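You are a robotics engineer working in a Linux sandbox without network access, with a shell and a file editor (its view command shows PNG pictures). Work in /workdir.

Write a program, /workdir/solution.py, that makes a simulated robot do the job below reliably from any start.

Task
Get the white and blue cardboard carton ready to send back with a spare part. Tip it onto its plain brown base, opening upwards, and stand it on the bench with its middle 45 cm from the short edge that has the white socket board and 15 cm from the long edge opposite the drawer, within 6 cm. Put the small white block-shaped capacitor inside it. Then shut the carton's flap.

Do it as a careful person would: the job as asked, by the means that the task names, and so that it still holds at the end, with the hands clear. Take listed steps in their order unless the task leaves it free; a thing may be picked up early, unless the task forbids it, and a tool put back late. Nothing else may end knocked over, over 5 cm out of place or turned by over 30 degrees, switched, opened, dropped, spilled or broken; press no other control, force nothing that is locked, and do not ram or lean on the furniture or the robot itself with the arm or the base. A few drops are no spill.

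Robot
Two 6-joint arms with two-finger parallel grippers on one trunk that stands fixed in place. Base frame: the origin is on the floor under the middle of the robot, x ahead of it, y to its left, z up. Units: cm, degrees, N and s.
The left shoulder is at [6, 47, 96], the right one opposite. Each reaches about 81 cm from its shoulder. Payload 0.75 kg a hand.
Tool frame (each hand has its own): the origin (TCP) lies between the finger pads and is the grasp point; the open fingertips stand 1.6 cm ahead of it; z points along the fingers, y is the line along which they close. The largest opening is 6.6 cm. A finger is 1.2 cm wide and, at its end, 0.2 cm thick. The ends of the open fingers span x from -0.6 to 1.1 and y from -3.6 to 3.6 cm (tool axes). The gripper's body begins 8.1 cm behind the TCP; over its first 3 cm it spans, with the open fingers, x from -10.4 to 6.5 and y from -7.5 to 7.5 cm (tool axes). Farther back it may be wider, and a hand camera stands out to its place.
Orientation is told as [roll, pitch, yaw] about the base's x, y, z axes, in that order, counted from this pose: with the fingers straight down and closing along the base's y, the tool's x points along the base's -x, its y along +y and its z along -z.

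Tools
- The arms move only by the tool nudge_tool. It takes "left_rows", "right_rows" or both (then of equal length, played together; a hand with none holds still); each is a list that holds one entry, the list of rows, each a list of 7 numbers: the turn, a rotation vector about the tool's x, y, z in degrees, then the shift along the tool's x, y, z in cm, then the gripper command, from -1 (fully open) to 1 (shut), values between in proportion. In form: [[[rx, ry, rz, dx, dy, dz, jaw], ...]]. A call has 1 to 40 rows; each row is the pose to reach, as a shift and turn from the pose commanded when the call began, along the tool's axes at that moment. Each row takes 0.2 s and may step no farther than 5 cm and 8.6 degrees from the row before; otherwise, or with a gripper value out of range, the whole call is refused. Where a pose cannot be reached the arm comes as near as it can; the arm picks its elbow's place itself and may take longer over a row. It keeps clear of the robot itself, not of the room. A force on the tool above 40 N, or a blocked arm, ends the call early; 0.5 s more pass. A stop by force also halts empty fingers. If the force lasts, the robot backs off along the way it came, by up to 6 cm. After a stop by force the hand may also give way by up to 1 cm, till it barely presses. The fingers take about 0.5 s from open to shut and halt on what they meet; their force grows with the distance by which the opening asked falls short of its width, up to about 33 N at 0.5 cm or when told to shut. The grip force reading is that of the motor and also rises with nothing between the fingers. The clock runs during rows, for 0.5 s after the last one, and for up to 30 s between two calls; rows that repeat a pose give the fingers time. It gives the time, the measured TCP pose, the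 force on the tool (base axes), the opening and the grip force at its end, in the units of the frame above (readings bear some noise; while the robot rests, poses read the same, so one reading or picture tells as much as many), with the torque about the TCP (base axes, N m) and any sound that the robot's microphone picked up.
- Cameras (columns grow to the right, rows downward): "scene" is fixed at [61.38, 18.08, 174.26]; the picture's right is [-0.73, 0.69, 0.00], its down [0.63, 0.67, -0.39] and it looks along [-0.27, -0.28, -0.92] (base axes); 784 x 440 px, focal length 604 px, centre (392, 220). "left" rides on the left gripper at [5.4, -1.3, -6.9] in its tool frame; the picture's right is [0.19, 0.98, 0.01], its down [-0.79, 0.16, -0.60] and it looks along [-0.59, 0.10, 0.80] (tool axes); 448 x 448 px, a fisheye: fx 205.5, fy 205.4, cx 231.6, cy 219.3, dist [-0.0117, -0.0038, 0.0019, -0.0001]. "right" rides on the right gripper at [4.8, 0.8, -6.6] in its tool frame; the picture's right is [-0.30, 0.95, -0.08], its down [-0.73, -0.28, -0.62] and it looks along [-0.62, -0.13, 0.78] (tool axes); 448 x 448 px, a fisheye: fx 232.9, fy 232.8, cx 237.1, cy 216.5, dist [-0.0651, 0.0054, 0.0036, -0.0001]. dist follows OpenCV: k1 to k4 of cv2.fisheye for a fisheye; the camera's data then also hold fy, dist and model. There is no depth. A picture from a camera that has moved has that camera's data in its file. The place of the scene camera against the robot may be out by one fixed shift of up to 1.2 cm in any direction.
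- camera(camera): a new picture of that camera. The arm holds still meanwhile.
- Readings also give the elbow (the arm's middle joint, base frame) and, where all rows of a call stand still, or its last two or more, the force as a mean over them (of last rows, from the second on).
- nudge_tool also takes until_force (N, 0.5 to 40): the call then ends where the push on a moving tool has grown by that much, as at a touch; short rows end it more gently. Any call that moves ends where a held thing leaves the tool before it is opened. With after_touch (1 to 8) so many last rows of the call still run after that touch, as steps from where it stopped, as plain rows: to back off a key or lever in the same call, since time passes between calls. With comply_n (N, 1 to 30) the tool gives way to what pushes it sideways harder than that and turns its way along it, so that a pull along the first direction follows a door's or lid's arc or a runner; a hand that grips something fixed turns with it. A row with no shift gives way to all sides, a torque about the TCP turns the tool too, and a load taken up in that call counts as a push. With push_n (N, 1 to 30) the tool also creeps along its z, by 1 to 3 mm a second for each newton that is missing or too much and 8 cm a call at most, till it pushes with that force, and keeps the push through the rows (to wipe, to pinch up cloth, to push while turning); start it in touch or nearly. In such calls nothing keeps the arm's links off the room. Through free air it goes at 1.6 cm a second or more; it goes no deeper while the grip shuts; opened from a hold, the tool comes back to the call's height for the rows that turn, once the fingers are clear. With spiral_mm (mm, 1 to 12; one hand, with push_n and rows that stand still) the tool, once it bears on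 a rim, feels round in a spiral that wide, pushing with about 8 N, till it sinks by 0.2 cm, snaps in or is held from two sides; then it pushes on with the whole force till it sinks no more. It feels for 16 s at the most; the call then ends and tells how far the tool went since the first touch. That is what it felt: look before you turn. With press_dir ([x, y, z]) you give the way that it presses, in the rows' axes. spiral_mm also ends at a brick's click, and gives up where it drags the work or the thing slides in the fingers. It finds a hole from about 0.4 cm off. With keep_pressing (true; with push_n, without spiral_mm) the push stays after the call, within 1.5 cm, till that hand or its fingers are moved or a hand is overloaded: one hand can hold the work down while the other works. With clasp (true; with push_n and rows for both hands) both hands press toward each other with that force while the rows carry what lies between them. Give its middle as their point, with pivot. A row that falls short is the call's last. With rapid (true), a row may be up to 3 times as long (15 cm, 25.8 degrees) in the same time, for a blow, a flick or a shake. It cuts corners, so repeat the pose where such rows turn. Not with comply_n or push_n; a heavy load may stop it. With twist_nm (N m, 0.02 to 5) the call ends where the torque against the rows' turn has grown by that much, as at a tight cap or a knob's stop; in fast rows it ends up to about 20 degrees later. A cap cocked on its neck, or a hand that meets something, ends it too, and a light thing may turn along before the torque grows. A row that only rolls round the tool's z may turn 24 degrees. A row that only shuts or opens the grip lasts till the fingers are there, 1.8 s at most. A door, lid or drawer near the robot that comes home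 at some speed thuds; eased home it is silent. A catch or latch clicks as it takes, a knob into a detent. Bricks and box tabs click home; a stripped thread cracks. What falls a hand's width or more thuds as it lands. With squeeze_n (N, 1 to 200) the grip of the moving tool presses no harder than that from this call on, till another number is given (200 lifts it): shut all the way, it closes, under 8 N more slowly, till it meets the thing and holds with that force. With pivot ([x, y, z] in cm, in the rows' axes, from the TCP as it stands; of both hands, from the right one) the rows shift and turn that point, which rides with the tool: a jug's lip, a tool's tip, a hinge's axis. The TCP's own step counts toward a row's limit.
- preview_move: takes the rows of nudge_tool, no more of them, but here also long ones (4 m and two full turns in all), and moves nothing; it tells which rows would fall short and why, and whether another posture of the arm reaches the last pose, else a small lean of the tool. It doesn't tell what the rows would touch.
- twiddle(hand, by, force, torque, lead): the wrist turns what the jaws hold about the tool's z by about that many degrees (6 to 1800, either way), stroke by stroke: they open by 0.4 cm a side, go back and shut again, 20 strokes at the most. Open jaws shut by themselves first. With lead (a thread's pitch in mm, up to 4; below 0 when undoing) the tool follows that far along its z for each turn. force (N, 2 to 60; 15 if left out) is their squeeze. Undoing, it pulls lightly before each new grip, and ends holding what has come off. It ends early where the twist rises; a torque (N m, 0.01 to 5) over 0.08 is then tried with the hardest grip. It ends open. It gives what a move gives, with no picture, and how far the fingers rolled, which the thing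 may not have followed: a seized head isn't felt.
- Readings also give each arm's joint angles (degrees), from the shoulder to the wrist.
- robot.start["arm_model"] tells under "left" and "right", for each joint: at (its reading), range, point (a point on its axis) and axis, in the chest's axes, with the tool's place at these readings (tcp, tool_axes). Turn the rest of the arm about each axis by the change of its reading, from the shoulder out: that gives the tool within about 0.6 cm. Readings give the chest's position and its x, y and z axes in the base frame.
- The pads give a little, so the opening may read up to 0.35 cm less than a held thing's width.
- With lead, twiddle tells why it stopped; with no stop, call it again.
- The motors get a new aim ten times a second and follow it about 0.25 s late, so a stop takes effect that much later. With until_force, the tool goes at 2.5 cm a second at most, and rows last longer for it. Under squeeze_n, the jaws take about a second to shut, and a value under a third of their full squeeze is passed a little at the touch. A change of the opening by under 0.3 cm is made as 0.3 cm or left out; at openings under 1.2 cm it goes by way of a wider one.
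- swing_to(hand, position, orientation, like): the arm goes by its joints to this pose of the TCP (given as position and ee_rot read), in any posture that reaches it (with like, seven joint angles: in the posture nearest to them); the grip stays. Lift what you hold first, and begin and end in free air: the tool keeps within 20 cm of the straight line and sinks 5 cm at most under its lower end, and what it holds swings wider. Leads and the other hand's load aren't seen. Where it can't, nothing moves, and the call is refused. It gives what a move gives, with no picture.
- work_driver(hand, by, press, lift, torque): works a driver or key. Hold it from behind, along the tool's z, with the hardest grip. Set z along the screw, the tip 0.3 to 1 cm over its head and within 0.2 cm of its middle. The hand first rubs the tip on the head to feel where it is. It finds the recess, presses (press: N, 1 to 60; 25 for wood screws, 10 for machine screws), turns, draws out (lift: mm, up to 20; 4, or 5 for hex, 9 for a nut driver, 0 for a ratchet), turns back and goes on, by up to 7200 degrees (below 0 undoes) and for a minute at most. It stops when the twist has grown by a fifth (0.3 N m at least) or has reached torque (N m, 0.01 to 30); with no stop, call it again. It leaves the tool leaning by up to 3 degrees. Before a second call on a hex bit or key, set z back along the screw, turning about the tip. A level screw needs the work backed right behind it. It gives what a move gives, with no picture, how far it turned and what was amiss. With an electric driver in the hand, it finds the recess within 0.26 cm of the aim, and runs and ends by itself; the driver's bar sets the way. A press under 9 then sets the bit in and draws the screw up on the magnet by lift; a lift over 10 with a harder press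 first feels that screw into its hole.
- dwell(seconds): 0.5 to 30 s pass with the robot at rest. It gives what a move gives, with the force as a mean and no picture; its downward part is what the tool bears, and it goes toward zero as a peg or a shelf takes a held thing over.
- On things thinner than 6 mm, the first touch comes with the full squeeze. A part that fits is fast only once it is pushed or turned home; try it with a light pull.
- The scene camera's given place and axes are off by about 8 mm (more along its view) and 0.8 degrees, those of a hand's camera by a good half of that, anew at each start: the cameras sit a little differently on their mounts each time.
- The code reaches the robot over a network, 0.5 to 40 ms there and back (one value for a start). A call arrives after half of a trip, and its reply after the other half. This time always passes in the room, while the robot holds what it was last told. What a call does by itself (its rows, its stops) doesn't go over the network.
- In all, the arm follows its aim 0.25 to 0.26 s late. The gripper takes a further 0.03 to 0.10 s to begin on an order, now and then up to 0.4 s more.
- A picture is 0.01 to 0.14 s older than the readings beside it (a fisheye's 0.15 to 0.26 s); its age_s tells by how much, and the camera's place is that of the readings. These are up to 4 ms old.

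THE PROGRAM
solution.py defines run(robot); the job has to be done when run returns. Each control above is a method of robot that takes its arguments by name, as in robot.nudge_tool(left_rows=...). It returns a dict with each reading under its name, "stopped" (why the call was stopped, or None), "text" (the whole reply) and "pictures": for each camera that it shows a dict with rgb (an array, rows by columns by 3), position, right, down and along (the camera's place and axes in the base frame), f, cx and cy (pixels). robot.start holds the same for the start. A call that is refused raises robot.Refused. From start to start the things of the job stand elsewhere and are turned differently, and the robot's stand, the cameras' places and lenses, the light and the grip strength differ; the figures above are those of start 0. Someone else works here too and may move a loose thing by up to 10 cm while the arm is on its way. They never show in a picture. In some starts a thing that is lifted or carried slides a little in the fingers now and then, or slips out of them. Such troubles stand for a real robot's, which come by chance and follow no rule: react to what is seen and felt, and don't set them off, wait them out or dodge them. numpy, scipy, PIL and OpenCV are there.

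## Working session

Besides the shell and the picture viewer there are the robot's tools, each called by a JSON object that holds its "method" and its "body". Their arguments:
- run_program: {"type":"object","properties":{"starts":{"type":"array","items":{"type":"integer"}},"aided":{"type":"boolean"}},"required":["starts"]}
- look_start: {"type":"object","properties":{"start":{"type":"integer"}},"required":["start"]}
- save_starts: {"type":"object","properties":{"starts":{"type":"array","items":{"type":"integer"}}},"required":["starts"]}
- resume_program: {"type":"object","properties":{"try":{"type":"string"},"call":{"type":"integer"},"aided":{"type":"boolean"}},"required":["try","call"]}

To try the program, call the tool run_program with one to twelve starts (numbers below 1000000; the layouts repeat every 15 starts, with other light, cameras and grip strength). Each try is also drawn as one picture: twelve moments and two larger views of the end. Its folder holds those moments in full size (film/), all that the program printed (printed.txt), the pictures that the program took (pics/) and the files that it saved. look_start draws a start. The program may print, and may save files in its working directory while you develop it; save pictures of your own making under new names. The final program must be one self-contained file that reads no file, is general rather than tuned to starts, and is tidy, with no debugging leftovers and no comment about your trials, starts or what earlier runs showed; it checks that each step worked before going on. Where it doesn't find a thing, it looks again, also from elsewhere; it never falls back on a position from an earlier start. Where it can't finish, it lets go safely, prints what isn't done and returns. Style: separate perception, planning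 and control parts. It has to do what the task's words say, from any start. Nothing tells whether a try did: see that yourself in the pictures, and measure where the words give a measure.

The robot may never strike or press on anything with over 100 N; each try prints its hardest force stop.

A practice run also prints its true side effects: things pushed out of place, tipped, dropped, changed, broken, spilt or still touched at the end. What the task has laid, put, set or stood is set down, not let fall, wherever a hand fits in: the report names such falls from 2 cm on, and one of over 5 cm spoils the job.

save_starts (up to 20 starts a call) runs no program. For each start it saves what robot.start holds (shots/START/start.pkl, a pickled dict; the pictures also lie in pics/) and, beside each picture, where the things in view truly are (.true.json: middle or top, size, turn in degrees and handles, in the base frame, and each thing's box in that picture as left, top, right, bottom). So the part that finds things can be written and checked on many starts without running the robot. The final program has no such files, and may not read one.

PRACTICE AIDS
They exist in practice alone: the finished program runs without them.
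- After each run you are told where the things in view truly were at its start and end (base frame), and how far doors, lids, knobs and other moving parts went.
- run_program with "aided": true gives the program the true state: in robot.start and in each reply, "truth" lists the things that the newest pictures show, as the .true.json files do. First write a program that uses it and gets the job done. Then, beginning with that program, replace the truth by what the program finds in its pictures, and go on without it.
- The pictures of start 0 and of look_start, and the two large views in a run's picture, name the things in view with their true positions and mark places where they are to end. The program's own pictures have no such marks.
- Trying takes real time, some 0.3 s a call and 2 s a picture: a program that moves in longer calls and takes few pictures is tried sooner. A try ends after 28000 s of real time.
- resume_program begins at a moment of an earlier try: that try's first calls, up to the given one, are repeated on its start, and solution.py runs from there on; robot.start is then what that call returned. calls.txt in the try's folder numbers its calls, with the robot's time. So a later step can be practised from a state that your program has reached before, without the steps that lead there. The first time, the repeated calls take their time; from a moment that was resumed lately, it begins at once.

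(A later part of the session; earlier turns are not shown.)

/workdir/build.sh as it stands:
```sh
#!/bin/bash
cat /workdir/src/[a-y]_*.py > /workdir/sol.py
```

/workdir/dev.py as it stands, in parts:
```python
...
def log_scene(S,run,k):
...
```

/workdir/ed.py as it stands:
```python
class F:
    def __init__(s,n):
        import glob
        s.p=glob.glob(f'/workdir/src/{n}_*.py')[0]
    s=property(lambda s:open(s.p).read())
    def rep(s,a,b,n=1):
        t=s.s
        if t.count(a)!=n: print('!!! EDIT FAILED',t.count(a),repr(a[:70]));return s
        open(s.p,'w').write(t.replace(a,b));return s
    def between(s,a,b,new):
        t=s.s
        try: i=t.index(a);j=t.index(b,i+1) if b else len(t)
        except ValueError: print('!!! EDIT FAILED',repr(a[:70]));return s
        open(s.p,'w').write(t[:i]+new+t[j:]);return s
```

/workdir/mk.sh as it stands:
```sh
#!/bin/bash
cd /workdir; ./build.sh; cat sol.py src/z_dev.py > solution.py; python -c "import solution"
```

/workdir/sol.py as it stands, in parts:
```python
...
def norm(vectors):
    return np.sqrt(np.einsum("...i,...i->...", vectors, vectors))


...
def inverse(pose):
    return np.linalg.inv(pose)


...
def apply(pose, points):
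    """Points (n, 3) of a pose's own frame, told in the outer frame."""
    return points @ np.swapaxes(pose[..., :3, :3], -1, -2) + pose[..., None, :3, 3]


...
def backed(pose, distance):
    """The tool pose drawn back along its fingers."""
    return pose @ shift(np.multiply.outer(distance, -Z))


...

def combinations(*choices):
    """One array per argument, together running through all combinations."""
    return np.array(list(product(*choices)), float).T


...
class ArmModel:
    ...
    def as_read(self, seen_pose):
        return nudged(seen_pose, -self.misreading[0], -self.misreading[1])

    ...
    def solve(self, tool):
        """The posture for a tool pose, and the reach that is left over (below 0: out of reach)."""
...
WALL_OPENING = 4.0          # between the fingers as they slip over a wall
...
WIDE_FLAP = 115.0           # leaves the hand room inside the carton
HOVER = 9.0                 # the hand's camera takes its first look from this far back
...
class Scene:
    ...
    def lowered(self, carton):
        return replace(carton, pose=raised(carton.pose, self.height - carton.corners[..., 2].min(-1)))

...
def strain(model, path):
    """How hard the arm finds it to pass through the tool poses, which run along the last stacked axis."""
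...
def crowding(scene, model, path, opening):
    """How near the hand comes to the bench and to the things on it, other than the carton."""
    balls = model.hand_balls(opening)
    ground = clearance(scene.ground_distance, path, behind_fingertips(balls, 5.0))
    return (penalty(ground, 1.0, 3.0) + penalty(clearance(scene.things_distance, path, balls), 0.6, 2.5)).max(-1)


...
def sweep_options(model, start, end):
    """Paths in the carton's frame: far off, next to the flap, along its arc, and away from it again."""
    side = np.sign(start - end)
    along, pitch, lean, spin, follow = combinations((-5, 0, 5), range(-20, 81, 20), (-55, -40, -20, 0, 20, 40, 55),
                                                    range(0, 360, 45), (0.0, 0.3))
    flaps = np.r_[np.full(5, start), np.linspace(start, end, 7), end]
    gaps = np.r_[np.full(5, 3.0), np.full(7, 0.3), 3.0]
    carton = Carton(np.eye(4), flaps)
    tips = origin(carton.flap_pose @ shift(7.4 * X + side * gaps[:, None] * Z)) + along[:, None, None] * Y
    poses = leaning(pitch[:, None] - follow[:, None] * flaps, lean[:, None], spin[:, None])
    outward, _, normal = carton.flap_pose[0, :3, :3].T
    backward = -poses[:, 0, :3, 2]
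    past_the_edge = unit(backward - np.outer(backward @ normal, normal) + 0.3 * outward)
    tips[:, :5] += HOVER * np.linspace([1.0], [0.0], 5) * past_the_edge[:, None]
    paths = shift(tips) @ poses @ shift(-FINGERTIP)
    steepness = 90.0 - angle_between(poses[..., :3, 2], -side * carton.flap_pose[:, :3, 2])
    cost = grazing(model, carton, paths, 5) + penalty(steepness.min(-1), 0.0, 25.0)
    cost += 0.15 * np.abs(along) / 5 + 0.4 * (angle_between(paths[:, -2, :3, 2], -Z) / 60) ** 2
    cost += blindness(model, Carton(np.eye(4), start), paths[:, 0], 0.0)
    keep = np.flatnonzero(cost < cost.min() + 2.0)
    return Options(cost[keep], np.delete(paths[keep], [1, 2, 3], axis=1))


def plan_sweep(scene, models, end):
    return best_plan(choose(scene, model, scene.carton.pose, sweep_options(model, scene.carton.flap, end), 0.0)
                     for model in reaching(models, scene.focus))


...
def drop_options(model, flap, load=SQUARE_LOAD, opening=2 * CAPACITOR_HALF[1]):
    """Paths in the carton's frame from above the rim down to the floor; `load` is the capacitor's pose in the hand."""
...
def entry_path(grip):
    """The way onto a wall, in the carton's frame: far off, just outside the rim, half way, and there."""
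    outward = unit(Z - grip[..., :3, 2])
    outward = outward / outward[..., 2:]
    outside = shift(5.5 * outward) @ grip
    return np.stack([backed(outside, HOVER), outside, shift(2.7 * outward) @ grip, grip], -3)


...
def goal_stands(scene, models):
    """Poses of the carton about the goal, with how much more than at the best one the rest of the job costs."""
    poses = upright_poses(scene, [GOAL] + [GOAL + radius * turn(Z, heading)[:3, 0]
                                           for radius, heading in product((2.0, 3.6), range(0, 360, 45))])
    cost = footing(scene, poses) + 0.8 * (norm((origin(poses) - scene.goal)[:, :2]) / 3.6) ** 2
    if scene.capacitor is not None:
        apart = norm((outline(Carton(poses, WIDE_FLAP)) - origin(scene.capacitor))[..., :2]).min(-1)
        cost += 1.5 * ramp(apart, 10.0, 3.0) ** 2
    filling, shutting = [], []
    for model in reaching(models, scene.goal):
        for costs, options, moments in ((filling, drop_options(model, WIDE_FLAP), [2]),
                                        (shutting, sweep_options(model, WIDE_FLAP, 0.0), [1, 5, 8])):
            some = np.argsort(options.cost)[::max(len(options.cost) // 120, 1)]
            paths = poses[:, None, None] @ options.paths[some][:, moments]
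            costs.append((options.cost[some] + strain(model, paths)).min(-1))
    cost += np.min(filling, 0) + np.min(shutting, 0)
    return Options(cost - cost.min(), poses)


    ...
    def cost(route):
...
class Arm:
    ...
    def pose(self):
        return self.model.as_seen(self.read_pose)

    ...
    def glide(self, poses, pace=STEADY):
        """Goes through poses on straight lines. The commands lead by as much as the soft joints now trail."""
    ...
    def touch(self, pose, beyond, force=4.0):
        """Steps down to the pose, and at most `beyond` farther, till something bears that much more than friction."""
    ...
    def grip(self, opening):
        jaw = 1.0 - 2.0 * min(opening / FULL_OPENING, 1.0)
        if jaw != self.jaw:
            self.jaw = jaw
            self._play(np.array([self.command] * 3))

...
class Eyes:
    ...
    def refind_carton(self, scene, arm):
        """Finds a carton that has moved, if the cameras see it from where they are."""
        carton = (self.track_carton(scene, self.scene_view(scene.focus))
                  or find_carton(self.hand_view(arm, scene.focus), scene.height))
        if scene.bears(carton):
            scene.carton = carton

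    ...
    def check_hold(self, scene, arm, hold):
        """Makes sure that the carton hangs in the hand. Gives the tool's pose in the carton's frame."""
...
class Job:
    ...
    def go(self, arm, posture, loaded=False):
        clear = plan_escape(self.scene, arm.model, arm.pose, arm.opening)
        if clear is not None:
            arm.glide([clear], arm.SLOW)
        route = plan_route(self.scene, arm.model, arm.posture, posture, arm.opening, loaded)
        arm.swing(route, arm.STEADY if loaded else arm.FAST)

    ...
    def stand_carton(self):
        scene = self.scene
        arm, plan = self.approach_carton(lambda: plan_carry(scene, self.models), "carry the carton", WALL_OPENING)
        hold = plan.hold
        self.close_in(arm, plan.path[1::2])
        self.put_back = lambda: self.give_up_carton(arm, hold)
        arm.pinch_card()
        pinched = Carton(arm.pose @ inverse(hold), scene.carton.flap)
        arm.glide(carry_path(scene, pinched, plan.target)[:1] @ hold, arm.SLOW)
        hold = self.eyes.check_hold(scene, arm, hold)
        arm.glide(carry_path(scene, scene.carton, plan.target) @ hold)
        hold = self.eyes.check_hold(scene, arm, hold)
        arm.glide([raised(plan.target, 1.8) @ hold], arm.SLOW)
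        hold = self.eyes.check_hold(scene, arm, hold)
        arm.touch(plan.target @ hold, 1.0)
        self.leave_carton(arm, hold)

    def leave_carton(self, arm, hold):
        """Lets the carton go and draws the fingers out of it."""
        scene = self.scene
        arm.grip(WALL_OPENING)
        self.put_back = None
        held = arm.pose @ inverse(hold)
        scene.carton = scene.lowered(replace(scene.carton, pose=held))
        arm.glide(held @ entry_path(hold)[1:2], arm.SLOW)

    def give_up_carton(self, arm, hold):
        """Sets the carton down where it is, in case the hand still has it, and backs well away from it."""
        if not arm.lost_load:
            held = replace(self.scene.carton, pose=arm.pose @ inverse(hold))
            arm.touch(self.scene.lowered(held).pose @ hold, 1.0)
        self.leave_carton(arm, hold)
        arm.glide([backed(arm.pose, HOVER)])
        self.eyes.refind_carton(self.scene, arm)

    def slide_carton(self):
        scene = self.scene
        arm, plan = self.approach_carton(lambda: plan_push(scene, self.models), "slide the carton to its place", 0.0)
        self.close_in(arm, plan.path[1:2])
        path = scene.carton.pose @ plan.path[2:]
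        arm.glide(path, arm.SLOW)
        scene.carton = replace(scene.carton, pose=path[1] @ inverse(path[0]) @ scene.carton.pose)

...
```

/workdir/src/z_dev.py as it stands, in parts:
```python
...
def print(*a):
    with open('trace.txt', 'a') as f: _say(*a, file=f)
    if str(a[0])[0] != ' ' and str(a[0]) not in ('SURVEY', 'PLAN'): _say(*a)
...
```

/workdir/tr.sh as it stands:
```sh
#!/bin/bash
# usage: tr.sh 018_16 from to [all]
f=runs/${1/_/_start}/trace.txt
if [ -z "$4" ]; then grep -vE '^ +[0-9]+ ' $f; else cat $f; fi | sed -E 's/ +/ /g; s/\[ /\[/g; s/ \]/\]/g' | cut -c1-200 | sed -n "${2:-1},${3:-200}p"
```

View /workdir/v/a.png

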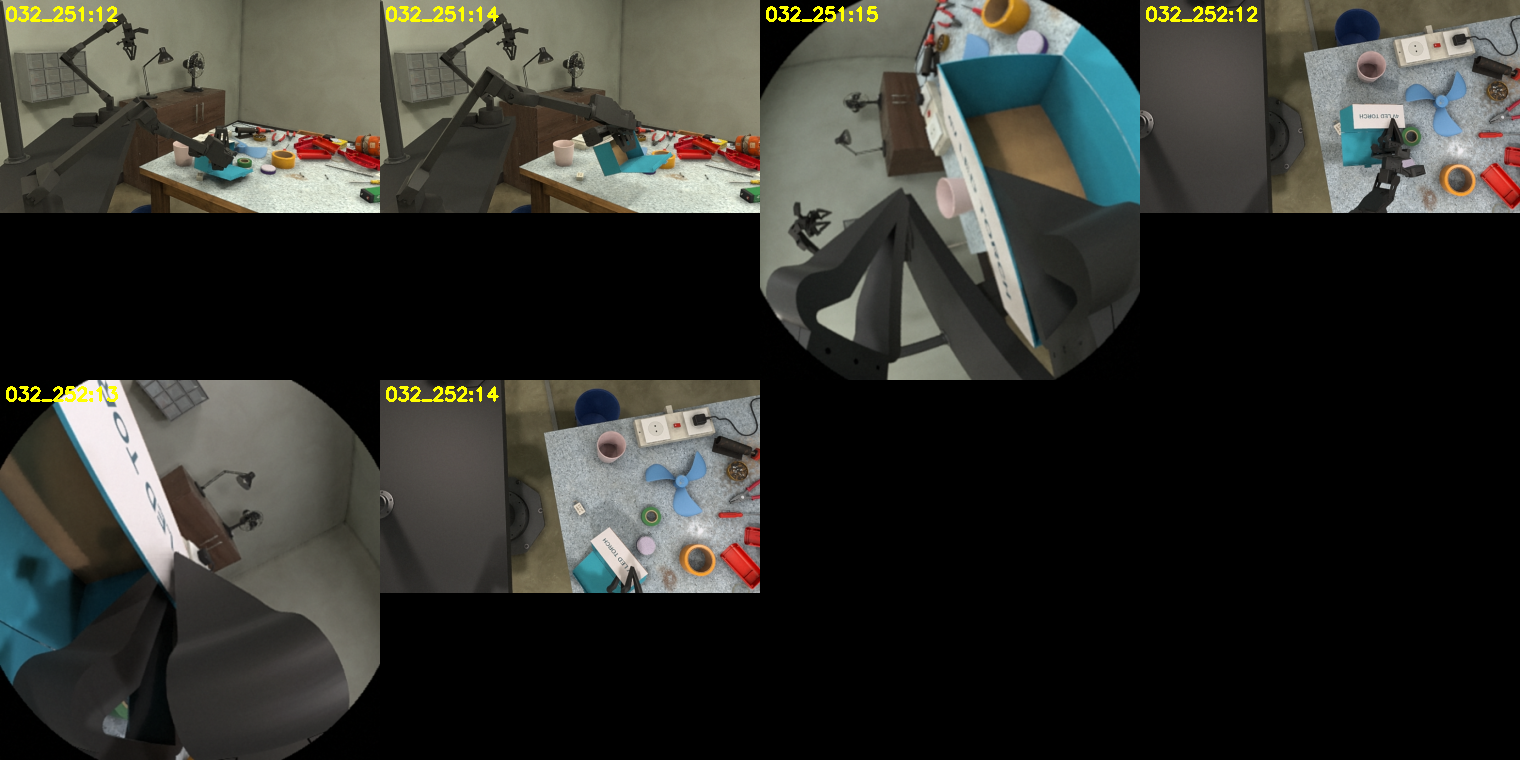

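```bash
cd /workdir && python - <<'E'
from ed import *
F('g').between('''        arm.touch(plan.target @ hold, 1.0)
''','''    def slide_carton(self):''','''        arm.touch(plan.target @ hold, 1.0)
        arm.grip(WALL_OPENING)
        self.leave_carton(arm, hold)

    def leave_carton(self, arm, hold):
        """Draws the fingers off the wall that they have let go."""
        scene, held = self.scene, arm.pose @ inverse(hold)
        self.put_back = None
        scene.carton = scene.lowered(replace(scene.carton, pose=held))
        arm.glide(held @ entry_path(hold)[1:2], arm.SLOW)

    def give_up_carton(self, arm, hold):
        """Sets the carton down where it is, if the hand still has it, and backs well away from it.
        Fingers that have lost it stay shut, so that they cannot hook it."""
        scene, holding = self.scene, not arm.lost_load
        with suppress(Setback):
            hold, holding = self.eyes.check_hold(scene, arm, hold), True
        if holding:
            arm.touch(scene.lowered(replace(scene.carton, pose=arm.pose @ inverse(hold))).pose @ hold, 1.0)
            arm.grip(WALL_OPENING)
        self.leave_carton(arm, hold)
        arm.glide([backed(arm.pose, HOVER)])
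        self.eyes.refind_carton(scene, arm)

''')
E
./mk.sh
```

```text
(no output)
```

{"method": "run_program", "body": {"starts": [251,252,246,266,267,258,260,264], "aided": true}}

```text
start 251: the program ran to its end; ended at 351 s after 196 calls; force stops 0; side effects: none; picture: runs/033_start251/film.png
truly, at the start (base frame, cm): torch carton middle [54.2, -1.4, 82.1], turned 45.0 degrees; bench back strip top [82.0, -29.9, 76.0], turned 138.0 degrees; fan capacitor middle [48.5, -5.9, 76.9], turned -103.0 degrees; torch carton top [52.0, 1.0, 82.1], turned 45.0 degrees; carton flap middle [59.7, -8.5, 77.7], turned to 85.7 degrees (shut 0.0, open 150.0); plastic cup middle [43.0, 7.9, 80.5], turned 145.0 degrees
truly, at the end (base frame, cm): torch carton middle [64.8, -12.9, 79.5], turned 143.0 degrees; bench back strip top [82.0, -29.9, 76.0], turned 138.0 degrees; torch carton top [64.8, -12.9, 76.2], turned 143.0 degrees; carton flap middle [64.4, -12.6, 82.9], turned to -0.0 degrees (shut 0.0, open 150.0)
truly, parts that move: carton flap turns from 0 (shut) to 150 (open) degrees: 85.7 at the start, -0 to 111 on the way, -0 at the end; iron mains switch turns from -12 (shut) to 12 (open) degrees: -12 at the start, -12 to -12 on the way, -12 at the end
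FORCED SLIP at 19 of 32
Setback: the held thing left the tool.
Setback: the capacitor is not where it was seen.
The carton stands packed and shut at its place.
real 381

start 252: the program ran to its end; ended at 340 s after 183 calls; force stops 0; side effects: none; picture: runs/033_start252/film.png
truly, at the start (base frame, cm): torch carton middle [51.0, -2.8, 82.4], turned 3.0 degrees; bench back strip top [50.4, -43.1, 76.5], turned 96.0 degrees; fan capacitor middle [40.3, -4.6, 77.4], turned -61.0 degrees; carton flap middle [50.2, -11.7, 77.8], turned to 88.1 degrees (shut 0.0, open 150.0); plastic cup middle [51.9, 13.3, 81.0], turned 45.0 degrees
truly, at the end (base frame, cm): torch carton middle [50.2, -16.3, 79.9], turned 141.0 degrees; bench back strip top [50.4, -43.1, 76.5], turned 96.0 degrees; fan capacitor middle [50.3, -15.9, 77.6], turned -39.0 degrees; torch carton top [50.2, -16.3, 76.7], turned 141.0 degrees; carton flap middle [49.9, -16.0, 83.4], turned to -0.0 degrees (shut 0.0, open 150.0)
truly, parts that move: carton flap turns from 0 (shut) to 150 (open) degrees: 88.1 at the start, -0 to 148 on the way, -0 at the end; iron mains switch turns from -12 (shut) to 12 (open) degrees: -12 at the start, -12 to -12 on the way, -12 at the end
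FORCED SLIP at 13 of 30
Setback: the held thing left the tool.
Setback: the carton is not where it was seen.
Setback: the arm fell short of its aim.
Setback: the arm fell short of its aim.
The carton stands packed and shut at its place.
real 394

start 246: the program ran to its end; ended at 240 s after 143 calls; force stops 0; side effects: torch box was dropped, not set down; picture: runs/033_start246/film.png
truly, at the start (base frame, cm): torch carton middle [52.0, 2.7, 81.2], turned 54.0 degrees; bench back strip top [80.6, -25.5, 75.3], turned 141.0 degrees; fan capacitor middle [47.1, -5.6, 76.2], turned 179.0 degrees; torch carton top [49.5, 4.8, 81.2], turned 54.0 degrees; carton flap middle [58.5, -3.6, 76.6], turned to 87.6 degrees (shut 0.0, open 150.0); plastic cup middle [39.4, 14.6, 79.9], turned 172.0 degrees
truly, at the end (base frame, cm): torch carton middle [60.6, -10.4, 78.8], turned 111.0 degrees; bench back strip top [80.6, -25.5, 75.3], turned 141.0 degrees; torch carton top [60.6, -10.4, 75.5], turned 111.0 degrees; carton flap middle [60.5, -10.0, 82.2], turned to -0.0 degrees (shut 0.0, open 150.0)
truly, parts that move: carton flap turns from 0 (shut) to 150 (open) degrees: 87.6 at the start, -0 to 119.7 on the way, -0 at the end; iron mains switch turns from -12 (shut) to 12 (open) degrees: -12 at the start, -12 to -12 on the way, -12 at the end
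FORCED SLIP at 26 of 32
Setback: the held thing left the tool.
The carton stands packed and shut at its place.
real 272

start 266: the program ran to its end; ended at 360 s after 207 calls; force stops 0; side effects: none; picture: runs/033_start266/film.png
truly, at the start (base frame, cm): torch carton middle [53.6, 0.0, 82.0], turned 45.0 degrees; bench back strip top [82.0, -29.9, 75.9], turned 138.0 degrees; fan capacitor middle [48.5, -5.9, 76.8], turned -103.0 degrees; torch carton top [51.4, 2.5, 81.9], turned 45.0 degrees; carton flap middle [59.0, -7.1, 77.1], turned to 89.8 degrees (shut 0.0, open 150.0); plastic cup middle [43.1, 7.9, 80.4], turned 145.0 degrees
truly, at the end (base frame, cm): torch carton middle [64.5, -15.5, 79.4], turned 138.0 degrees; bench back strip top [82.0, -29.9, 75.9], turned 138.0 degrees; torch carton top [64.5, -15.5, 76.1], turned 138.0 degrees; carton flap middle [64.2, -15.2, 82.8], turned to -0.0 degrees (shut 0.0, open 150.0)
truly, parts that move: carton flap turns from 0 (shut) to 150 (open) degrees: 89.8 at the start, -0 to 111.1 on the way, -0 at the end; iron mains switch turns from -12 (shut) to 12 (open) degrees: -12 at the start, -12 to -12 on the way, -12 at the end
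FORCED SLIP at 7 of 32
Setback: the held thing left the tool.
Setback: the capacitor is not where it was seen.
The carton stands packed and shut at its place.
real 393

start 267: the program ran to its end; ended at 261 s after 161 calls; force stops 0; side effects: none; picture: runs/033_start267/film.png
truly, at the start (base frame, cm): torch carton middle [40.0, -39.2, 81.6], turned 3.0 degrees; bench back strip top [39.4, -79.6, 75.7], turned 96.0 degrees; fan capacitor middle [29.3, -41.0, 76.6], turned -61.0 degrees; torch carton top [40.1, -35.9, 81.6], turned 3.0 degrees; carton flap middle [39.2, -48.2, 77.0], turned to 88.1 degrees (shut 0.0, open 150.0); plastic cup middle [40.9, -23.1, 80.2], turned 45.0 degrees; insulating tape middle [52.7, -45.9, 76.7], turned 96.0 degrees; spirit pad tin middle [50.0, -55.0, 76.7], turned 139.0 degrees
truly, at the end (base frame, cm): torch carton middle [38.9, -59.5, 79.1], turned 36.0 degrees; bench back strip top [39.4, -79.6, 75.7], turned 96.0 degrees; carton flap middle [39.3, -59.2, 82.6], turned to -0.0 degrees (shut 0.0, open 150.0)
truly, parts that move: carton flap turns from 0 (shut) to 150 (open) degrees: 88.1 at the start, -0 to 114.8 on the way, -0 at the end; iron mains switch turns from -12 (shut) to 12 (open) degrees: -12 at the start, -12 to -12 on the way, -12 at the end; top left small parts cabinet drawer slides from 0 (shut) to 125 (open) mm: 0 at the start, 0 to 0 on the way, 0 at the end; top second small parts cabinet drawer slides from 0 (shut) to 125 (open) mm: 0 at the start, 0 to 0 on the way, 0 at the end
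FORCED SLIP at 16 of 32
Setback: the held thing left the tool.
The carton stands packed and shut at its place.
real 287

start 258: the program ran to its end; ended at 740 s after 295 calls; force stops 0; side effects: torch box on the floor; torch box was dropped, not set down; picture: runs/033_start258/film.png
truly, at the start (base frame, cm): torch carton middle [54.4, -3.4, 81.1], turned 119.0 degrees; bench back strip top [81.4, -34.5, 75.7], turned 136.0 degrees; fan capacitor middle [50.2, -15.0, 76.6], turned 18.0 degrees; torch carton top [52.8, -0.5, 80.7], turned 119.0 degrees; carton flap middle [58.9, -11.5, 78.3], turned to 79.9 degrees (shut 0.0, open 150.0); plastic cup middle [48.2, 8.4, 80.2], turned 79.0 degrees
truly, at the end (base frame, cm): torch carton middle [55.5, -23.2, 4.5], turned -71.0 degrees; bench back strip top [81.4, -34.5, 75.7], turned 136.0 degrees; fan capacitor middle [49.4, -14.9, 76.6], turned 16.0 degrees; torch carton top [55.8, -24.2, 7.6], turned -71.0 degrees; carton flap middle [51.9, -12.6, 1.7], turned to 150.0 degrees (shut 0.0, open 150.0); plastic cup middle [48.2, 8.4, 80.2], turned 79.0 degrees; fan rotor middle [72.5, 15.2, 77.4], turned -166.0 degrees; iron mains switch middle [60.1, 30.3, 79.1], turned to -12.0 degrees (shut -12.0, open 12.0); insulating tape middle [74.5, -0.3, 76.6], turned 107.0 degrees; iron plug middle [64.9, 35.3, 79.9], turned 136.0 degrees; spirit pad tin middle [73.7, -10.0, 76.6], turned 166.0 degrees; tape roll middle [85.9, 0.1, 78.0], turned 137.0 degrees; iron holder middle [79.0, 35.0, 78.8], turned -161.0 degrees; red screwdriver middle [93.1, 16.1, 76.5], turned 38.0 degrees; solder tin middle [85.3, 29.6, 76.4], turned 136.0 degrees
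truly, parts that move: carton flap turns from 0 (shut) to 150 (open) degrees: 79.9 at the start, 79 to 150 on the way, 150 at the end; iron mains switch turns from -12 (shut) to 12 (open) degrees: -12 at the start, -12 to -12 on the way, -12 at the end
FORCED SLIP at 16 of 26
Setback: the held thing left the tool.
Setback: stopped in row 6 (right hand): the held thing left the tool; the commanded pose is now the measured one.
Setback: the carton was not found.
Setback: the carton was not found.
Setback: the carton was not found.
Setback: the carton was not found.
Setback: the carton was not found.
Setback: the carton was not found.
Setback: the carton was not found.
Setback: the carton was not found.
Setback: the carton was not found.
Setback: the carton was not found.
Setback: the carton was not found.
Setback: the carton was not found.
Not done: the carton does not stand at its place; the capacitor is not in the carton; the flap is not shut.
real 611

start 260: the program ran to its end; ended at 245 s after 149 calls; force stops 0; side effects: torch box was dropped, not set down; picture: runs/033_start260/film.png
truly, at the start (base frame, cm): torch carton middle [53.0, -3.8, 82.1], turned 132.0 degrees; bench back strip top [80.5, -36.0, 76.4], turned 134.0 degrees; fan capacitor middle [45.8, -15.4, 77.3], turned -31.0 degrees; torch carton top [50.9, -1.4, 81.3], turned 132.0 degrees; carton flap middle [59.6, -11.2, 79.5], turned to 89.9 degrees (shut 0.0, open 150.0); plastic cup middle [46.3, 9.3, 80.9], turned 143.0 degrees
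truly, at the end (base frame, cm): torch carton middle [63.5, -16.5, 79.8], turned 132.0 degrees; bench back strip top [80.5, -36.0, 76.4], turned 134.0 degrees; fan capacitor middle [63.8, -15.9, 77.4], turned -47.0 degrees; torch carton top [63.5, -16.5, 76.5], turned 132.0 degrees; carton flap middle [63.2, -16.2, 83.3], turned to -0.0 degrees (shut 0.0, open 150.0)
truly, parts that move: carton flap turns from 0 (shut) to 150 (open) degrees: 89.9 at the start, -0 to 113.6 on the way, -0 at the end; iron mains switch turns from -12 (shut) to 12 (open) degrees: -12 at the start, -12 to -12 on the way, -12 at the end
FORCED SLIP at 20 of 26
Setback: the held thing left the tool.
The carton stands packed and shut at its place.
real 284

start 264: the program ran to its end; ended at 520 s after 340 calls; force stops 0; side effects: none; picture: runs/033_start264/film.png
truly, at the start (base frame, cm): torch carton middle [56.2, -2.8, 81.1], turned 127.0 degrees; bench back strip top [82.5, -31.4, 76.1], turned 136.0 degrees; fan capacitor middle [42.0, -5.6, 77.0], turned -169.0 degrees; torch carton top [54.2, -0.2, 81.1], turned 127.0 degrees; carton flap middle [61.6, -10.0, 76.4], turned to 88.5 degrees (shut 0.0, open 150.0); plastic cup middle [46.8, 10.2, 80.6], turned 118.0 degrees
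truly, at the end (base frame, cm): torch carton middle [66.2, -17.0, 79.5], turned 136.0 degrees; bench back strip top [82.5, -31.4, 76.1], turned 136.0 degrees; fan capacitor middle [68.0, -17.8, 77.1], turned -56.0 degrees; torch carton top [66.2, -17.0, 76.2], turned 136.0 degrees; carton flap middle [65.9, -16.7, 83.0], turned to -0.0 degrees (shut 0.0, open 150.0)
truly, parts that move: carton flap turns from 0 (shut) to 150 (open) degrees: 88.5 at the start, -0 to 134.5 on the way, -0 at the end; iron mains switch turns from -12 (shut) to 12 (open) degrees: -12 at the start, -12 to -12 on the way, -12 at the end
FORCED SLIP at 12 of 32
Setback: the held thing left the tool.
The carton stands packed and shut at its place.
real 534
```

```bash
cd /workdir && ./tr.sh 033_258 1 400 a | grep -A52 'FORCED' | grep -vE 'settle|touch.glide|cap [0-9]' | cut -c1-175; echo; ./tr.sh 033_264 1 400 | grep -E 'SURVEY|PLAN|Setb|FORCED' | grep -v look | cut -c1-160
```

```text
FORCED SLIP at 16 of 26
 37 stand_carton.glide r 23 t 69.5 [54.4 -18.4 85.] F [8. 3. 0.] w 0.04 g 19.6 
Setback: the held thing left the tool.
 refit 15 [94. 69. 53. 35. 85. 70.] NONE mis [1.2 5.2 -6.1] [0.7 -1.7 1.2]
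 40 leave_carton.glide r 9 t 72.4 [55. -20.3 90.7] F [1. 1. -10.] w 0.04 g 19.0 
 41 give_up_carton.glide r 8 t 74.5 [55.1 -22.1 99.6] F [0. 0. -9.] w 0.04 g 19.4 
 43 go.swing r 20 t 82.3 [26.5 -44.6 118.2] F [8. 2. 8.] w 0.04 g 19.5 
 44 go.swing r 6 t 84.8 [18.2 -47.5 119.] F [1. 3. 6.] w 0.0 g 14.2 stopped in row 6 (right hand): the held thing left the tool heard: thud, thud
Setback: stopped in row 6 (right hand): the held thing left the tool; the commanded pose is now the measured one.
PLAN take a look right 0.1 z [0.4 0.2 -0.9]
 46 go.swing r 18 t 89.3 [44.3 -20.3 110.1] F [-11. -8. -6.] w 0.0 g 14.3 
 47 go.swing r 6 t 91.1 [52.5 -11. 104.1] F [-17. -13. -9.] w 0.0 g 14.3 
 48 hover_over.grip r 3 t 92.6 [52.5 -11. 104.1] F [-7. -6. -0.] w 6.59 g 0.1 
PLAN take a look left 0.1 z [0.2 -0.5 -0.8]
 50 go.swing r 19 t 97.2 [23.7 -45.7 118.8] F [7. 3. 8.] w 6.59 g 0.0 
 51 go.swing r 3 t 98.3 [19.3 -47. 118.8] F [7. 3. 9.] w 6.59 g 0.0 
 52 go.swing l 20 t 103.0 [37.4 13.1 110.4] F [-10. 9. -8.] w 6.59 g 0.1 
 53 go.swing l 6 t 104.7 [43.5 2.7 105.1] F [-14. 15. -8.] w 6.59 g 0.2 
PLAN take a look right 0.1 z [0.6 0. -0.8]
 55 go.swing l 22 t 109.9 [21.3 46.4 118.9] F [7. -1. 8.] w 6.59 g 0.0 
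 56 go.swing l 2 t 110.8 [19.3 47.4 118.9] F [6. -3. 9.] w 6.59 g 0.0 
 57 go.swing r 18 t 115.1 [44.8 -40.2 116.6] F [-12. -5. -9.] w 6.59 g 0.1 
 58 go.swing r 17 t 119.0 [62.4 -21.2 103.7] F [-17. -10. -4.] w 6.59 g 0.1 
PLAN take a look left 0.6 z [0.5 -0.5 -0.7]
 60 go.swing r 18 t 123.5 [45.2 -39.9 116.4] F [14. 4. 6.] w 6.59 g 0.1 
 61 go.swing r 17 t 127.4 [19.2 -46.9 118.8] F [7. 2. 9.] w 6.59 g 0.1 
 62 go.swing l 20 t 132.2 [46.7 24.3 112.2] F [-11. 6. -7.] w 6.59 g 0.0 
 63 go.swing l 9 t 134.6 [57. 10.4 102.5] F [-16. 12. -3.] w 6.59 g 0.0 
Setback: the carton was not found.
 65 go.swing l 21 t 139.6 [28.8 43.3 118.5] F [9. -0. 6.] w 6.59 g 0.1 
 66 go.swing l 6 t 141.3 [19.3 47.3 118.6] F [6. -2. 8.] w 6.59 g 0.1 
PLAN take a look right 0.1 z [0.4 0.2 -0.9]
 68 go.swing r 18 t 145.9 [43.8 -22.3 110.9] F [-11. -9. -7.] w 6.59 g 0.1 
 69 go.swing r 7 t 147.8 [52.3 -11. 103.9] F [-16. -13. -7.] w 6.59 g 0.0 
PLAN take a look left 0.1 z [0.2 -0.5 -0.8]
 71 go.swing r 19 t 152.6 [23.6 -45.6 119.] F [7. 0. 9.] w 6.59 g 0.1 
 72 go.swing r 3 t 153.7 [19.2 -46.9 118.9] F [6. 3. 7.] w 6.59 g 0.0 
 73 go.swing l 20 t 158.4 [37.6 13. 110.2] F [-10. 9. -6.] w 6.59 g 0.1 
 74 go.swing l 6 t 160.1 [43.5 2.8 105.2] F [-15. 15. -7.] w 6.59 g 0.0 
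PLAN take a look right 0.1 z [0.6 0. -0.8]
 76 go.swing l 22 t 165.3 [21.3 46.3 118.8] F [6. -2. 9.] w 6.59 g 0.0 
 77 go.swing l 2 t 166.2 [19.2 47.4 118.7] F [6. -2. 8.] w 6.59 g 0.1 
 78 go.swing r 18 t 170.5 [44.7 -40. 116.6] F [-11. -3. -8.] w 6.59 g 0.0 
 79 go.swing r 17 t 174.4 [62.2 -21.3 103.7] F [-17. -11. -4.] w 6.59 g 0.1 
PLAN take a look left 0.6 z [0.5 -0.5 -0.7]
 81 go.swing r 18 t 178.8 [45. -39.9 116.5] F [14. 4. 7.] w 6.59 g 0.2 
 82 go.swing r 17 t 182.8 [19.3 -46.9 118.9] F [7. 2. 8.] w 6.59 g 0.0 
 83 go.swing l 20 t 187.4 [46.5 24.3 112.1] F [-12. 6. -7.] w 6.59 g 0.0 
 84 go.swing l 9 t 189.8 [56.8 10.3 102.4] F [-16. 11. -4.] w 6.59 g 0.1 
Setback: the carton was not found.
 86 go.swing l 21 t 194.7 [28.6 43.1 118.5] F [8. -2. 8.] w 6.59 g 0.1 
 87 go.swing l 6 t 196.4 [19.4 47.3 118.7] F [6. -2. 9.] w 6.59 g 0.0 
PLAN take a look right 0.1 z [0.4 0.2 -0.9]

SURVEY 3 [57. -1.8 81.5] tilt 90.1 flap 90.1 | true low 76.1 tilt 89.4 flap 88.5 err [0.6 0.4 0.6][0.8 1. 0.4] bench 76.5 miss 16.9 cup [12.6 17.4] filled False
PLAN carry the carton right 2.3 z [0. -0.7 -0.7]
FORCED SLIP at 12 of 32
Setback: the held thing left the tool.
SURVEY 17 [62.6 -9.3 82.3] tilt 75.9 flap 110.4 | true low 76.1 tilt 75.5 flap 113.3 err [0.8 -0.3 0.3][0.8 1. 0.5] bench 76.5 miss 7.9 cup [12.2 17.4] filled F
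PLAN carry the carton right 2.1 z [-0.1 -0.7 -0.7]
SURVEY 32 [66.7 -15.7 79.9] tilt 0.0 flap 127.6 | true low 76.0 tilt 0.3 flap 129.6 err [0.2 0.2 0.1][0.8 1. 0.4] bench 76.5 miss 3.4 cup [12.2 17.4] filled Fal
PLAN take the capacitor right 0.0 z [-0.2 -0. -1.]
PLAN take the capacitor right 0.1 z [-0.2 0. -1.]
PLAN take the capacitor right 0.0 z [-0.2 0. -1.]
PLAN reach into the carton right 1.9 z [-0.4 -0.4 -0.8]
SURVEY 43 [66.7 -15.7 79.9] tilt 0.1 flap 130.6 | true low 76.0 tilt 0.1 flap 129.6 err [-0.1 -0.1 0.][0.8 0.9 0.4] bench 76.5 miss 3.4 cup [12.2 17.4] filled T
PLAN carry the carton right 0.2 z [0. -0.5 -0.9]
SURVEY 58 [67. -16. 79.9] tilt 0.1 flap 134.2 | true low 76.0 tilt 0.1 flap 131.4 err [-0. -0.1 -0.][0.8 0.9 0.4] bench 76.5 miss 3.4 cup [12.2 17.4] filled Tru
PLAN carry the carton right 0.1 z [0. -0.5 -0.9]
SURVEY 73 [67.3 -15.9 79.9] tilt 0.0 flap 136.9 | true low 76.0 tilt 0.3 flap 133.2 err [0.2 0.1 -0.3][0.8 1. 0.4] bench 76.5 miss 3.2 cup [12.2 17.4] filled Tr
PLAN carry the carton right 0.2 z [0. -0.5 -0.9]
SURVEY 88 [67. -16. 79.9] tilt 0.1 flap 132.1 | true low 76.0 tilt 0.3 flap 125.7 err [0.2 0.1 0.][0.9 1. 0.4] bench 76.5 miss 3.5 cup [12.2 17.4] filled True
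PLAN carry the carton right 0.1 z [0. -0.5 -0.9]
SURVEY 103 [67.2 -16. 79.9] tilt 0.1 flap 130.3 | true low 76.0 tilt 0.1 flap 127.4 err [-0. -0.1 -0.3][0.9 0.9 0.4] bench 76.5 miss 3.3 cup [12.6 17.4] filled 
PLAN shut the flap right 9.7 z [-0. -0.8 -0.6]
SURVEY 112 [67.1 -16.1 79.9] tilt 0.0 flap 0.1 | true low 76.0 tilt 0.3 flap -0.0 err [0.2 0.2 -0.6][0.9 0.9 0.4] bench 76.5 miss 3.4 cup [12.2 17.4] filled Tru
```

```bash
cd /workdir && cat > t33.py <<'E'
from dev import *
import sol as S, time
from dataclasses import replace
np.set_printoptions(precision=1,suppress=True,linewidth=200)
for a in sys.argv[1:]:
    run,k=a.split(':');sc,ms=log_scene(S,run,int(k));sc.capacitor=None
    m=min(ms,key=lambda m:S.norm(m.shoulder-sc.focus))
    print(a,'shoulder in carton',S.apply(S.inverse(sc.carton.pose),m.shoulder[None])[0],'flap',round(sc.carton.flap))
    for flap in (100,115,130,148):
        s=replace(sc,carton=replace(sc.carton,flap=flap));t=time.time()
        o=S.sweep_options(m,flap,0.0);P=s.carton.pose@o.paths
        st,cr=S.strain(m,P),S.crowding(s,m,P,0.0);c=o.cost+st+cr;b=c.argmin()
        print('  ',flap,len(c),'min own %.1f | cost %.1f own %.1f strain %.1f crowd %.1f'%(o.cost.min(),c[b],o.cost[b],st[b],cr[b]),'spare',m.solve(m.as_read(P[b]))[1][[0,1,2,5,8]],'z',o.paths[b,1,:3,2],'t%.1f'%(time.time()-t))
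E
python t33.py 033_264:43 031_245:36; grep -h -E 'pinch_card|stand_carton.glide' runs/02[5-9]*/trace.txt runs/03[01]*/trace.txt | python -c "
import sys,re,numpy as np
R=[]
for l in sys.stdin:
    g=float(re.search(r' g ([\d.]+)',l)[1])
    if 'pinch' in l: p=g
    else: R.append(g/p)
print(np.round(np.sort(R)[:12],2),np.round(np.sort(R)[-6:],2),len(R))"
```

```text
033_264:43 shoulder in carton [22.2 64.6 16.2] flap 131
   100 377 min own 0.0 | cost 1.0 own 0.8 strain 0.1 crowd 0.0 spare [ 4.4  1.7  3.4  8.9 12.1] z [ 0.3 -0.8 -0.5] t0.5
   115 212 min own 0.0 | cost 2.1 own 1.4 strain 0.7 crowd 0.0 spare [ 2.1  0.6  2.2  8.5 12.4] z [ 0.3 -0.8 -0.5] t0.4
   130 122 min own 0.1 | cost 10.3 own 2.0 strain 8.2 crowd 0.0 spare [-0.7 -1.3  0.2  7.3 12.1] z [ 0.4 -0.8 -0.4] t0.4
   148 94 min own 0.7 | cost 47.7 own 1.7 strain 46.0 crowd 0.0 spare [-4.5 -4.1 -2.8  4.8 10.4] z [ 0.5 -0.8 -0.2] t0.4
031_245:36 shoulder in carton [41.2 47.7 15.2] flap 117
   100 376 min own 0.0 | cost 16.2 own 1.8 strain 14.4 crowd 0.0 spare [-2.2 -2.4 -0.1  8.3 13.8] z [ 0.1 -0.8 -0.6] t0.4
   115 212 min own 0.0 | cost 62.8 own 1.4 strain 61.3 crowd 0.0 spare [-8.7 -7.7 -5.5  3.9 10.5] z [ 0.3 -0.8 -0.5] t0.4
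   130 122 min own 0.1 | cost 94.8 own 2.0 strain 92.8 crowd 0.0 spare [-12.2 -10.   -8.1   2.2  10.1] z [ 0.4 -0.8 -0.4] t0.4
   148 94 min own 0.7 | cost 146.7 own 1.7 strain 145.0 crowd 0.0 spare [-16.9 -13.7 -12.2  -2.    6.8] z [ 0.5 -0.8 -0.2] t0.4Traceback (most recent call last):
  File "<string>", line 7, in <module>
    else: R.append(g/p)
                     ^
NameError: name 'p' is not defined. Did you mean: 'np'?
```

```bash
cd /workdir && grep -h -E 'pinch_card|stand_carton.glide' runs/02[89]*/trace.txt runs/03[01]*/trace.txt | python -c "
import sys,re,numpy as np
R=[]
for l in sys.stdin:
    g=float(re.search(r' g ([\d.]+)',l)[1])
    if 'pinch' in l: p=g
    else: R.append(g/p)
print(np.round(np.sort(R)[:12],2),np.round(np.sort(R)[-6:],2),len(R))"
cat > t34.py <<'E'
from dev import *
import sol as S, time, inspect
from dataclasses import replace
np.set_printoptions(precision=1,suppress=True,linewidth=200)
src0=inspect.getsource(S.sweep_options)
V={'base':[], 'keep4':[('cost.min() + 2.0','cost.min() + 4.0')],
 'lean70':[('cost.min() + 2.0','cost.min() + 4.0'),('(-55, -40, -20, 0, 20, 40, 55)','(-70,-55, -40, -20, 0, 20, 40, 55,70)')],
 'along6':[('cost.min() + 2.0','cost.min() + 4.0'),('(-55, -40, -20, 0, 20, 40, 55)','(-70,-55, -40, -20, 0, 20, 40, 55,70)'),('(-5, 0, 5)','(-6,0,6)')],
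 'r6':[('cost.min() + 2.0','cost.min() + 4.0'),('(-55, -40, -20, 0, 20, 40, 55)','(-70,-55, -40, -20, 0, 20, 40, 55,70)'),('7.4 * X','6.0 * X')]}
sc,ms=log_scene(S,'033_264',43);sc.capacitor=None
for name,reps in V.items():
    src=src0
    for a,b in reps: assert a in src;src=src.replace(a,b)
    exec(src,S.__dict__);o=[]
    for flap,end in ((115,0),(130,0),(148,0),(130,100),(148,100)):
        s=replace(sc,carton=replace(sc.carton,flap=flap));o.append('%d>%d %.1f'%(flap,end,S.plan_sweep(s,ms,end).cost))
    print(name,' | '.join(o))
E
python t34.py
```

```text
base 115>0 2.1 | 130>0 10.3 | 148>0 47.7 | 130>100 10.4 | 148>100 47.9
keep4 115>0 2.1 | 130>0 8.4 | 148>0 47.7 | 130>100 8.5 | 148>100 47.9
lean70 115>0 1.3 | 130>0 2.2 | 148>0 6.1 | 130>100 2.3 | 148>100 5.9
along6 115>0 1.1 | 130>0 1.6 | 148>0 3.3 | 130>100 1.7 | 148>100 3.4
r6 115>0 1.4 | 130>0 2.1 | 148>0 4.8 | 130>100 2.2 | 148>100 4.9Traceback (most recent call last):
  File "<string>", line 7, in <module>
    else: R.append(g/p)
                     ^
NameError: name 'p' is not defined. Did you mean: 'np'?
```

```bash
cd /workdir && grep -h -E 'pinch_card|stand_carton.glide' runs/02[89]*/trace.txt runs/03[01]*/trace.txt | python -c "
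import sys,re,numpy as np
R=[];p=None
for l in sys.stdin:
    g=float(re.search(r' g ([\d.]+)',l)[1])
    if 'pinch' in l: p=g
    elif p and g>3: R.append(g/p)
print(np.round(np.sort(R)[:12],2),np.round(np.sort(R)[-6:],2),len(R))"
python - <<'E'
from ed import *
F('e').rep('''combinations((-5, 0, 5), range(-20, 81, 20), (-55, -40, -20, 0, 20, 40, 55),
                                                    range(0, 360, 45), (0.0, 0.3))''','''combinations(
        (-5, 0, 5), range(-20, 81, 20), (-70, -55, -40, -20, 0, 20, 40, 55, 70), range(0, 360, 45), (0.0, 0.3))''')
F('e').rep('''    filling, shutting = [], []
''','''    filling, shutting, flap = [], [], max(scene.carton.flap, WIDE_FLAP)
''').rep("drop_options(model, WIDE_FLAP), [2])","drop_options(model, flap), [2])").rep("sweep_options(model, WIDE_FLAP, 0.0), [1, 5, 8])","sweep_options(model, flap, 0.0), [1, 5, 8])")
E
./build.sh; python t33.py 033_264:43;  ./tr.sh 033_252 1 400 a | grep -E -B3 'Setback' | cut -c1-170; ./tr.sh 033_252 1 400 | grep -E 'SURVEY|PLAN|Setb|FORCED' | grep -v look | cut -c1-160
```

```text
[0.87 0.96 0.97 0.97 0.97 0.97 0.97 0.98 0.98 0.98 0.98 0.98] [7.81 7.81 7.92 7.94 7.95 7.97] 121
033_264:43 shoulder in carton [22.2 64.6 16.2] flap 131
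   100 418 min own 0.0 | cost 1.0 own 0.8 strain 0.1 crowd 0.0 spare [ 4.4  1.7  3.4  8.9 12.1] z [ 0.3 -0.8 -0.5] t0.7
   115 238 min own 0.0 | cost 1.3 own 1.2 strain 0.1 crowd 0.0 spare [ 6.4  2.9  4.7 10.3 12.9] z [ 0.3 -0.9 -0.2] t0.5
   130 138 min own 0.1 | cost 2.2 own 1.7 strain 0.5 crowd 0.0 spare [ 4.4  1.9  3.5  9.9 13.1] z [ 0.3 -0.9 -0.2] t0.5
   148 106 min own 0.7 | cost 6.1 own 2.3 strain 3.6 crowd 0.1 spare [ 2.2  0.7  2.   9.  13.1] z [ 0.3 -0.9 -0.1] t0.5
 refit 13 [99. 73. 100. 74. 93. 20.] [48.9 -2.5 87.8] tilt 90.0 flap 87.5 | true low 79.8 tilt 89.5 flap 88.5 err [0.5 0.5 -0.3][-1. 1.1 0.7] mis [5. 2.8 -3.4] [1.3 0.6 1
FORCED SLIP at 13 of 30
 33 stand_carton.glide r 20 t 64.2 [53.7 -13.9 90.6] F [10. 4. -1.] w 0.04 g 19.8 
Setback: the held thing left the tool.
--
 47 settle.glide r 3 t 100.8 [40.8 -29.1 93.8] F [1. 6. 5.] w 4.0 g 0.1 
 refit 20 [72. 52. 15. 97. 72. 52.] NONE mis [5. 2.8 -3.4] [1.3 0.6 1.8]
 50 close_in.glide r 3 t 102.4 [40.7 -29. 95.] F [5. 3. -11.] w 4.0 g 0.0 
Setback: the carton is not where it was seen.
--
 55 go.swing r 30 t 126.5 [50.4 -19.7 91.7] F [-11. -12. 11.] w 3.85 g 0.0 
 56 settle.glide r 4 t 127.8 [50.6 -19.5 91.5] F [3. 6. 18.] w 3.55 g 0.1 
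 57 close_in.glide r 3 t 128.9 [50.5 -19.6 91.5] F [6. 8. 12.] w 3.63 g 0.1 
Setback: the arm fell short of its aim.
--
 61 go.swing r 19 t 149.4 [58.9 -38.6 91.5] F [-29. -4. -4.] w 4.0 g 0.1 
 62 settle.glide r 7 t 151.3 [59.8 -37.8 96.] F [32. 4. 4.] w 4.0 g 0.0 
 63 close_in.glide r 7 t 153.2 [58.9 -38.2 92.5] F [-19. -3. -3.] w 4.0 g 0.2 
Setback: the arm fell short of its aim.
SURVEY 3 [50. -1.6 83.] tilt 90.0 flap 90.3 | true low 76.5 tilt 89.5 flap 88.1 err [0.5 -0.3 -0.4][-1. 1.2 0.6] bench 77.1 miss 17.8 cup [11.4 20.2] filled Fal
PLAN carry the carton right 1.3 z [-0.1 -0.3 -1.]
FORCED SLIP at 13 of 30
Setback: the held thing left the tool.
SURVEY 18 [58.1 -28. 85.2] tilt 90.0 flap 9.3 | true low 76.6 tilt 50.1 flap 148.0 err [-8.6 -112.9 108.6][6.2 1.7 2.6] bench 77.1 miss 12.5 cup [11.4 20.2] fil
PLAN carry the carton right 11.2 z [0.3 -0.2 -0.9]
Setback: the carton is not where it was seen.
SURVEY 22 [61. -32.4 83.6] tilt 87.6 flap 95.3 | true low 76.6 tilt 50.1 flap 148.0 err [-28.8 32. 88.5][9.1 -2.7 1.] bench 77.1 miss 17.6 cup [11.4 20.2] fille
PLAN carry the carton right 3.1 z [-0.1 0.5 -0.9]
Setback: the arm fell short of its aim.
SURVEY 24 [51.9 -28.6 83.3] tilt 56.2 flap 140.3 | true low 76.5 tilt 56.1 flap 139.5 err [0.6 0.2 -1.1][-1.2 1.2 0.7] bench 77.1 miss 9.7 cup [11.4 20.2] fille
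PLAN carry the carton right 3.8 z [-0.7 -0.1 -0.7]
Setback: the arm fell short of its aim.
SURVEY 26 [51.9 -28.6 83.3] tilt 56.2 flap 140.9 | true low 76.5 tilt 56.1 flap 139.5 err [0.5 0.2 -1.1][-1.2 1.2 0.7] bench 77.1 miss 9.7 cup [11.4 20.2] fille
PLAN carry the carton right 3.6 z [-0.7 -0.1 -0.7]
SURVEY 41 [49.1 -15.2 80.7] tilt 0.4 flap 145.3 | true low 76.4 tilt 0.5 flap 142.9 err [0.7 0.4 -0.8][-1.1 1.1 0.8] bench 77.1 miss 4.2 cup [11.4 20.2] filled 
PLAN take the capacitor right 0.1 z [-0. 0.1 -1.]
PLAN take the capacitor right 0.3 z [-0. 0.1 -1.]
PLAN take the capacitor right 0.2 z [-0. 0.1 -1.]
PLAN reach into the carton right 0.1 z [-0.2 0. -1.]
SURVEY 50 [49.1 -15.2 80.7] tilt 0.3 flap 145.4 | true low 76.4 tilt 0.9 flap 142.9 err [0.9 0.7 -0.8][-1.1 1.2 0.8] bench 77.1 miss 4.2 cup [11.4 20.2] filled 
PLAN shut the flap right 1.5 z [0.2 -0.8 -0.5]
SURVEY 59 [49.2 -15.3 80.6] tilt 0.0 flap 0.4 | true low 76.4 tilt 0.5 flap -0.0 err [0.3 0.4 -1.1][-1. 1. 0.7] bench 77.1 miss 4.1 cup [11.4 20.2] filled True
```

```bash
cd /workdir && cp src/z_extra.txt z_extra.slip; cp z_extra.base src/z_extra.txt; ./mk.sh
```

```text
(no output)
```

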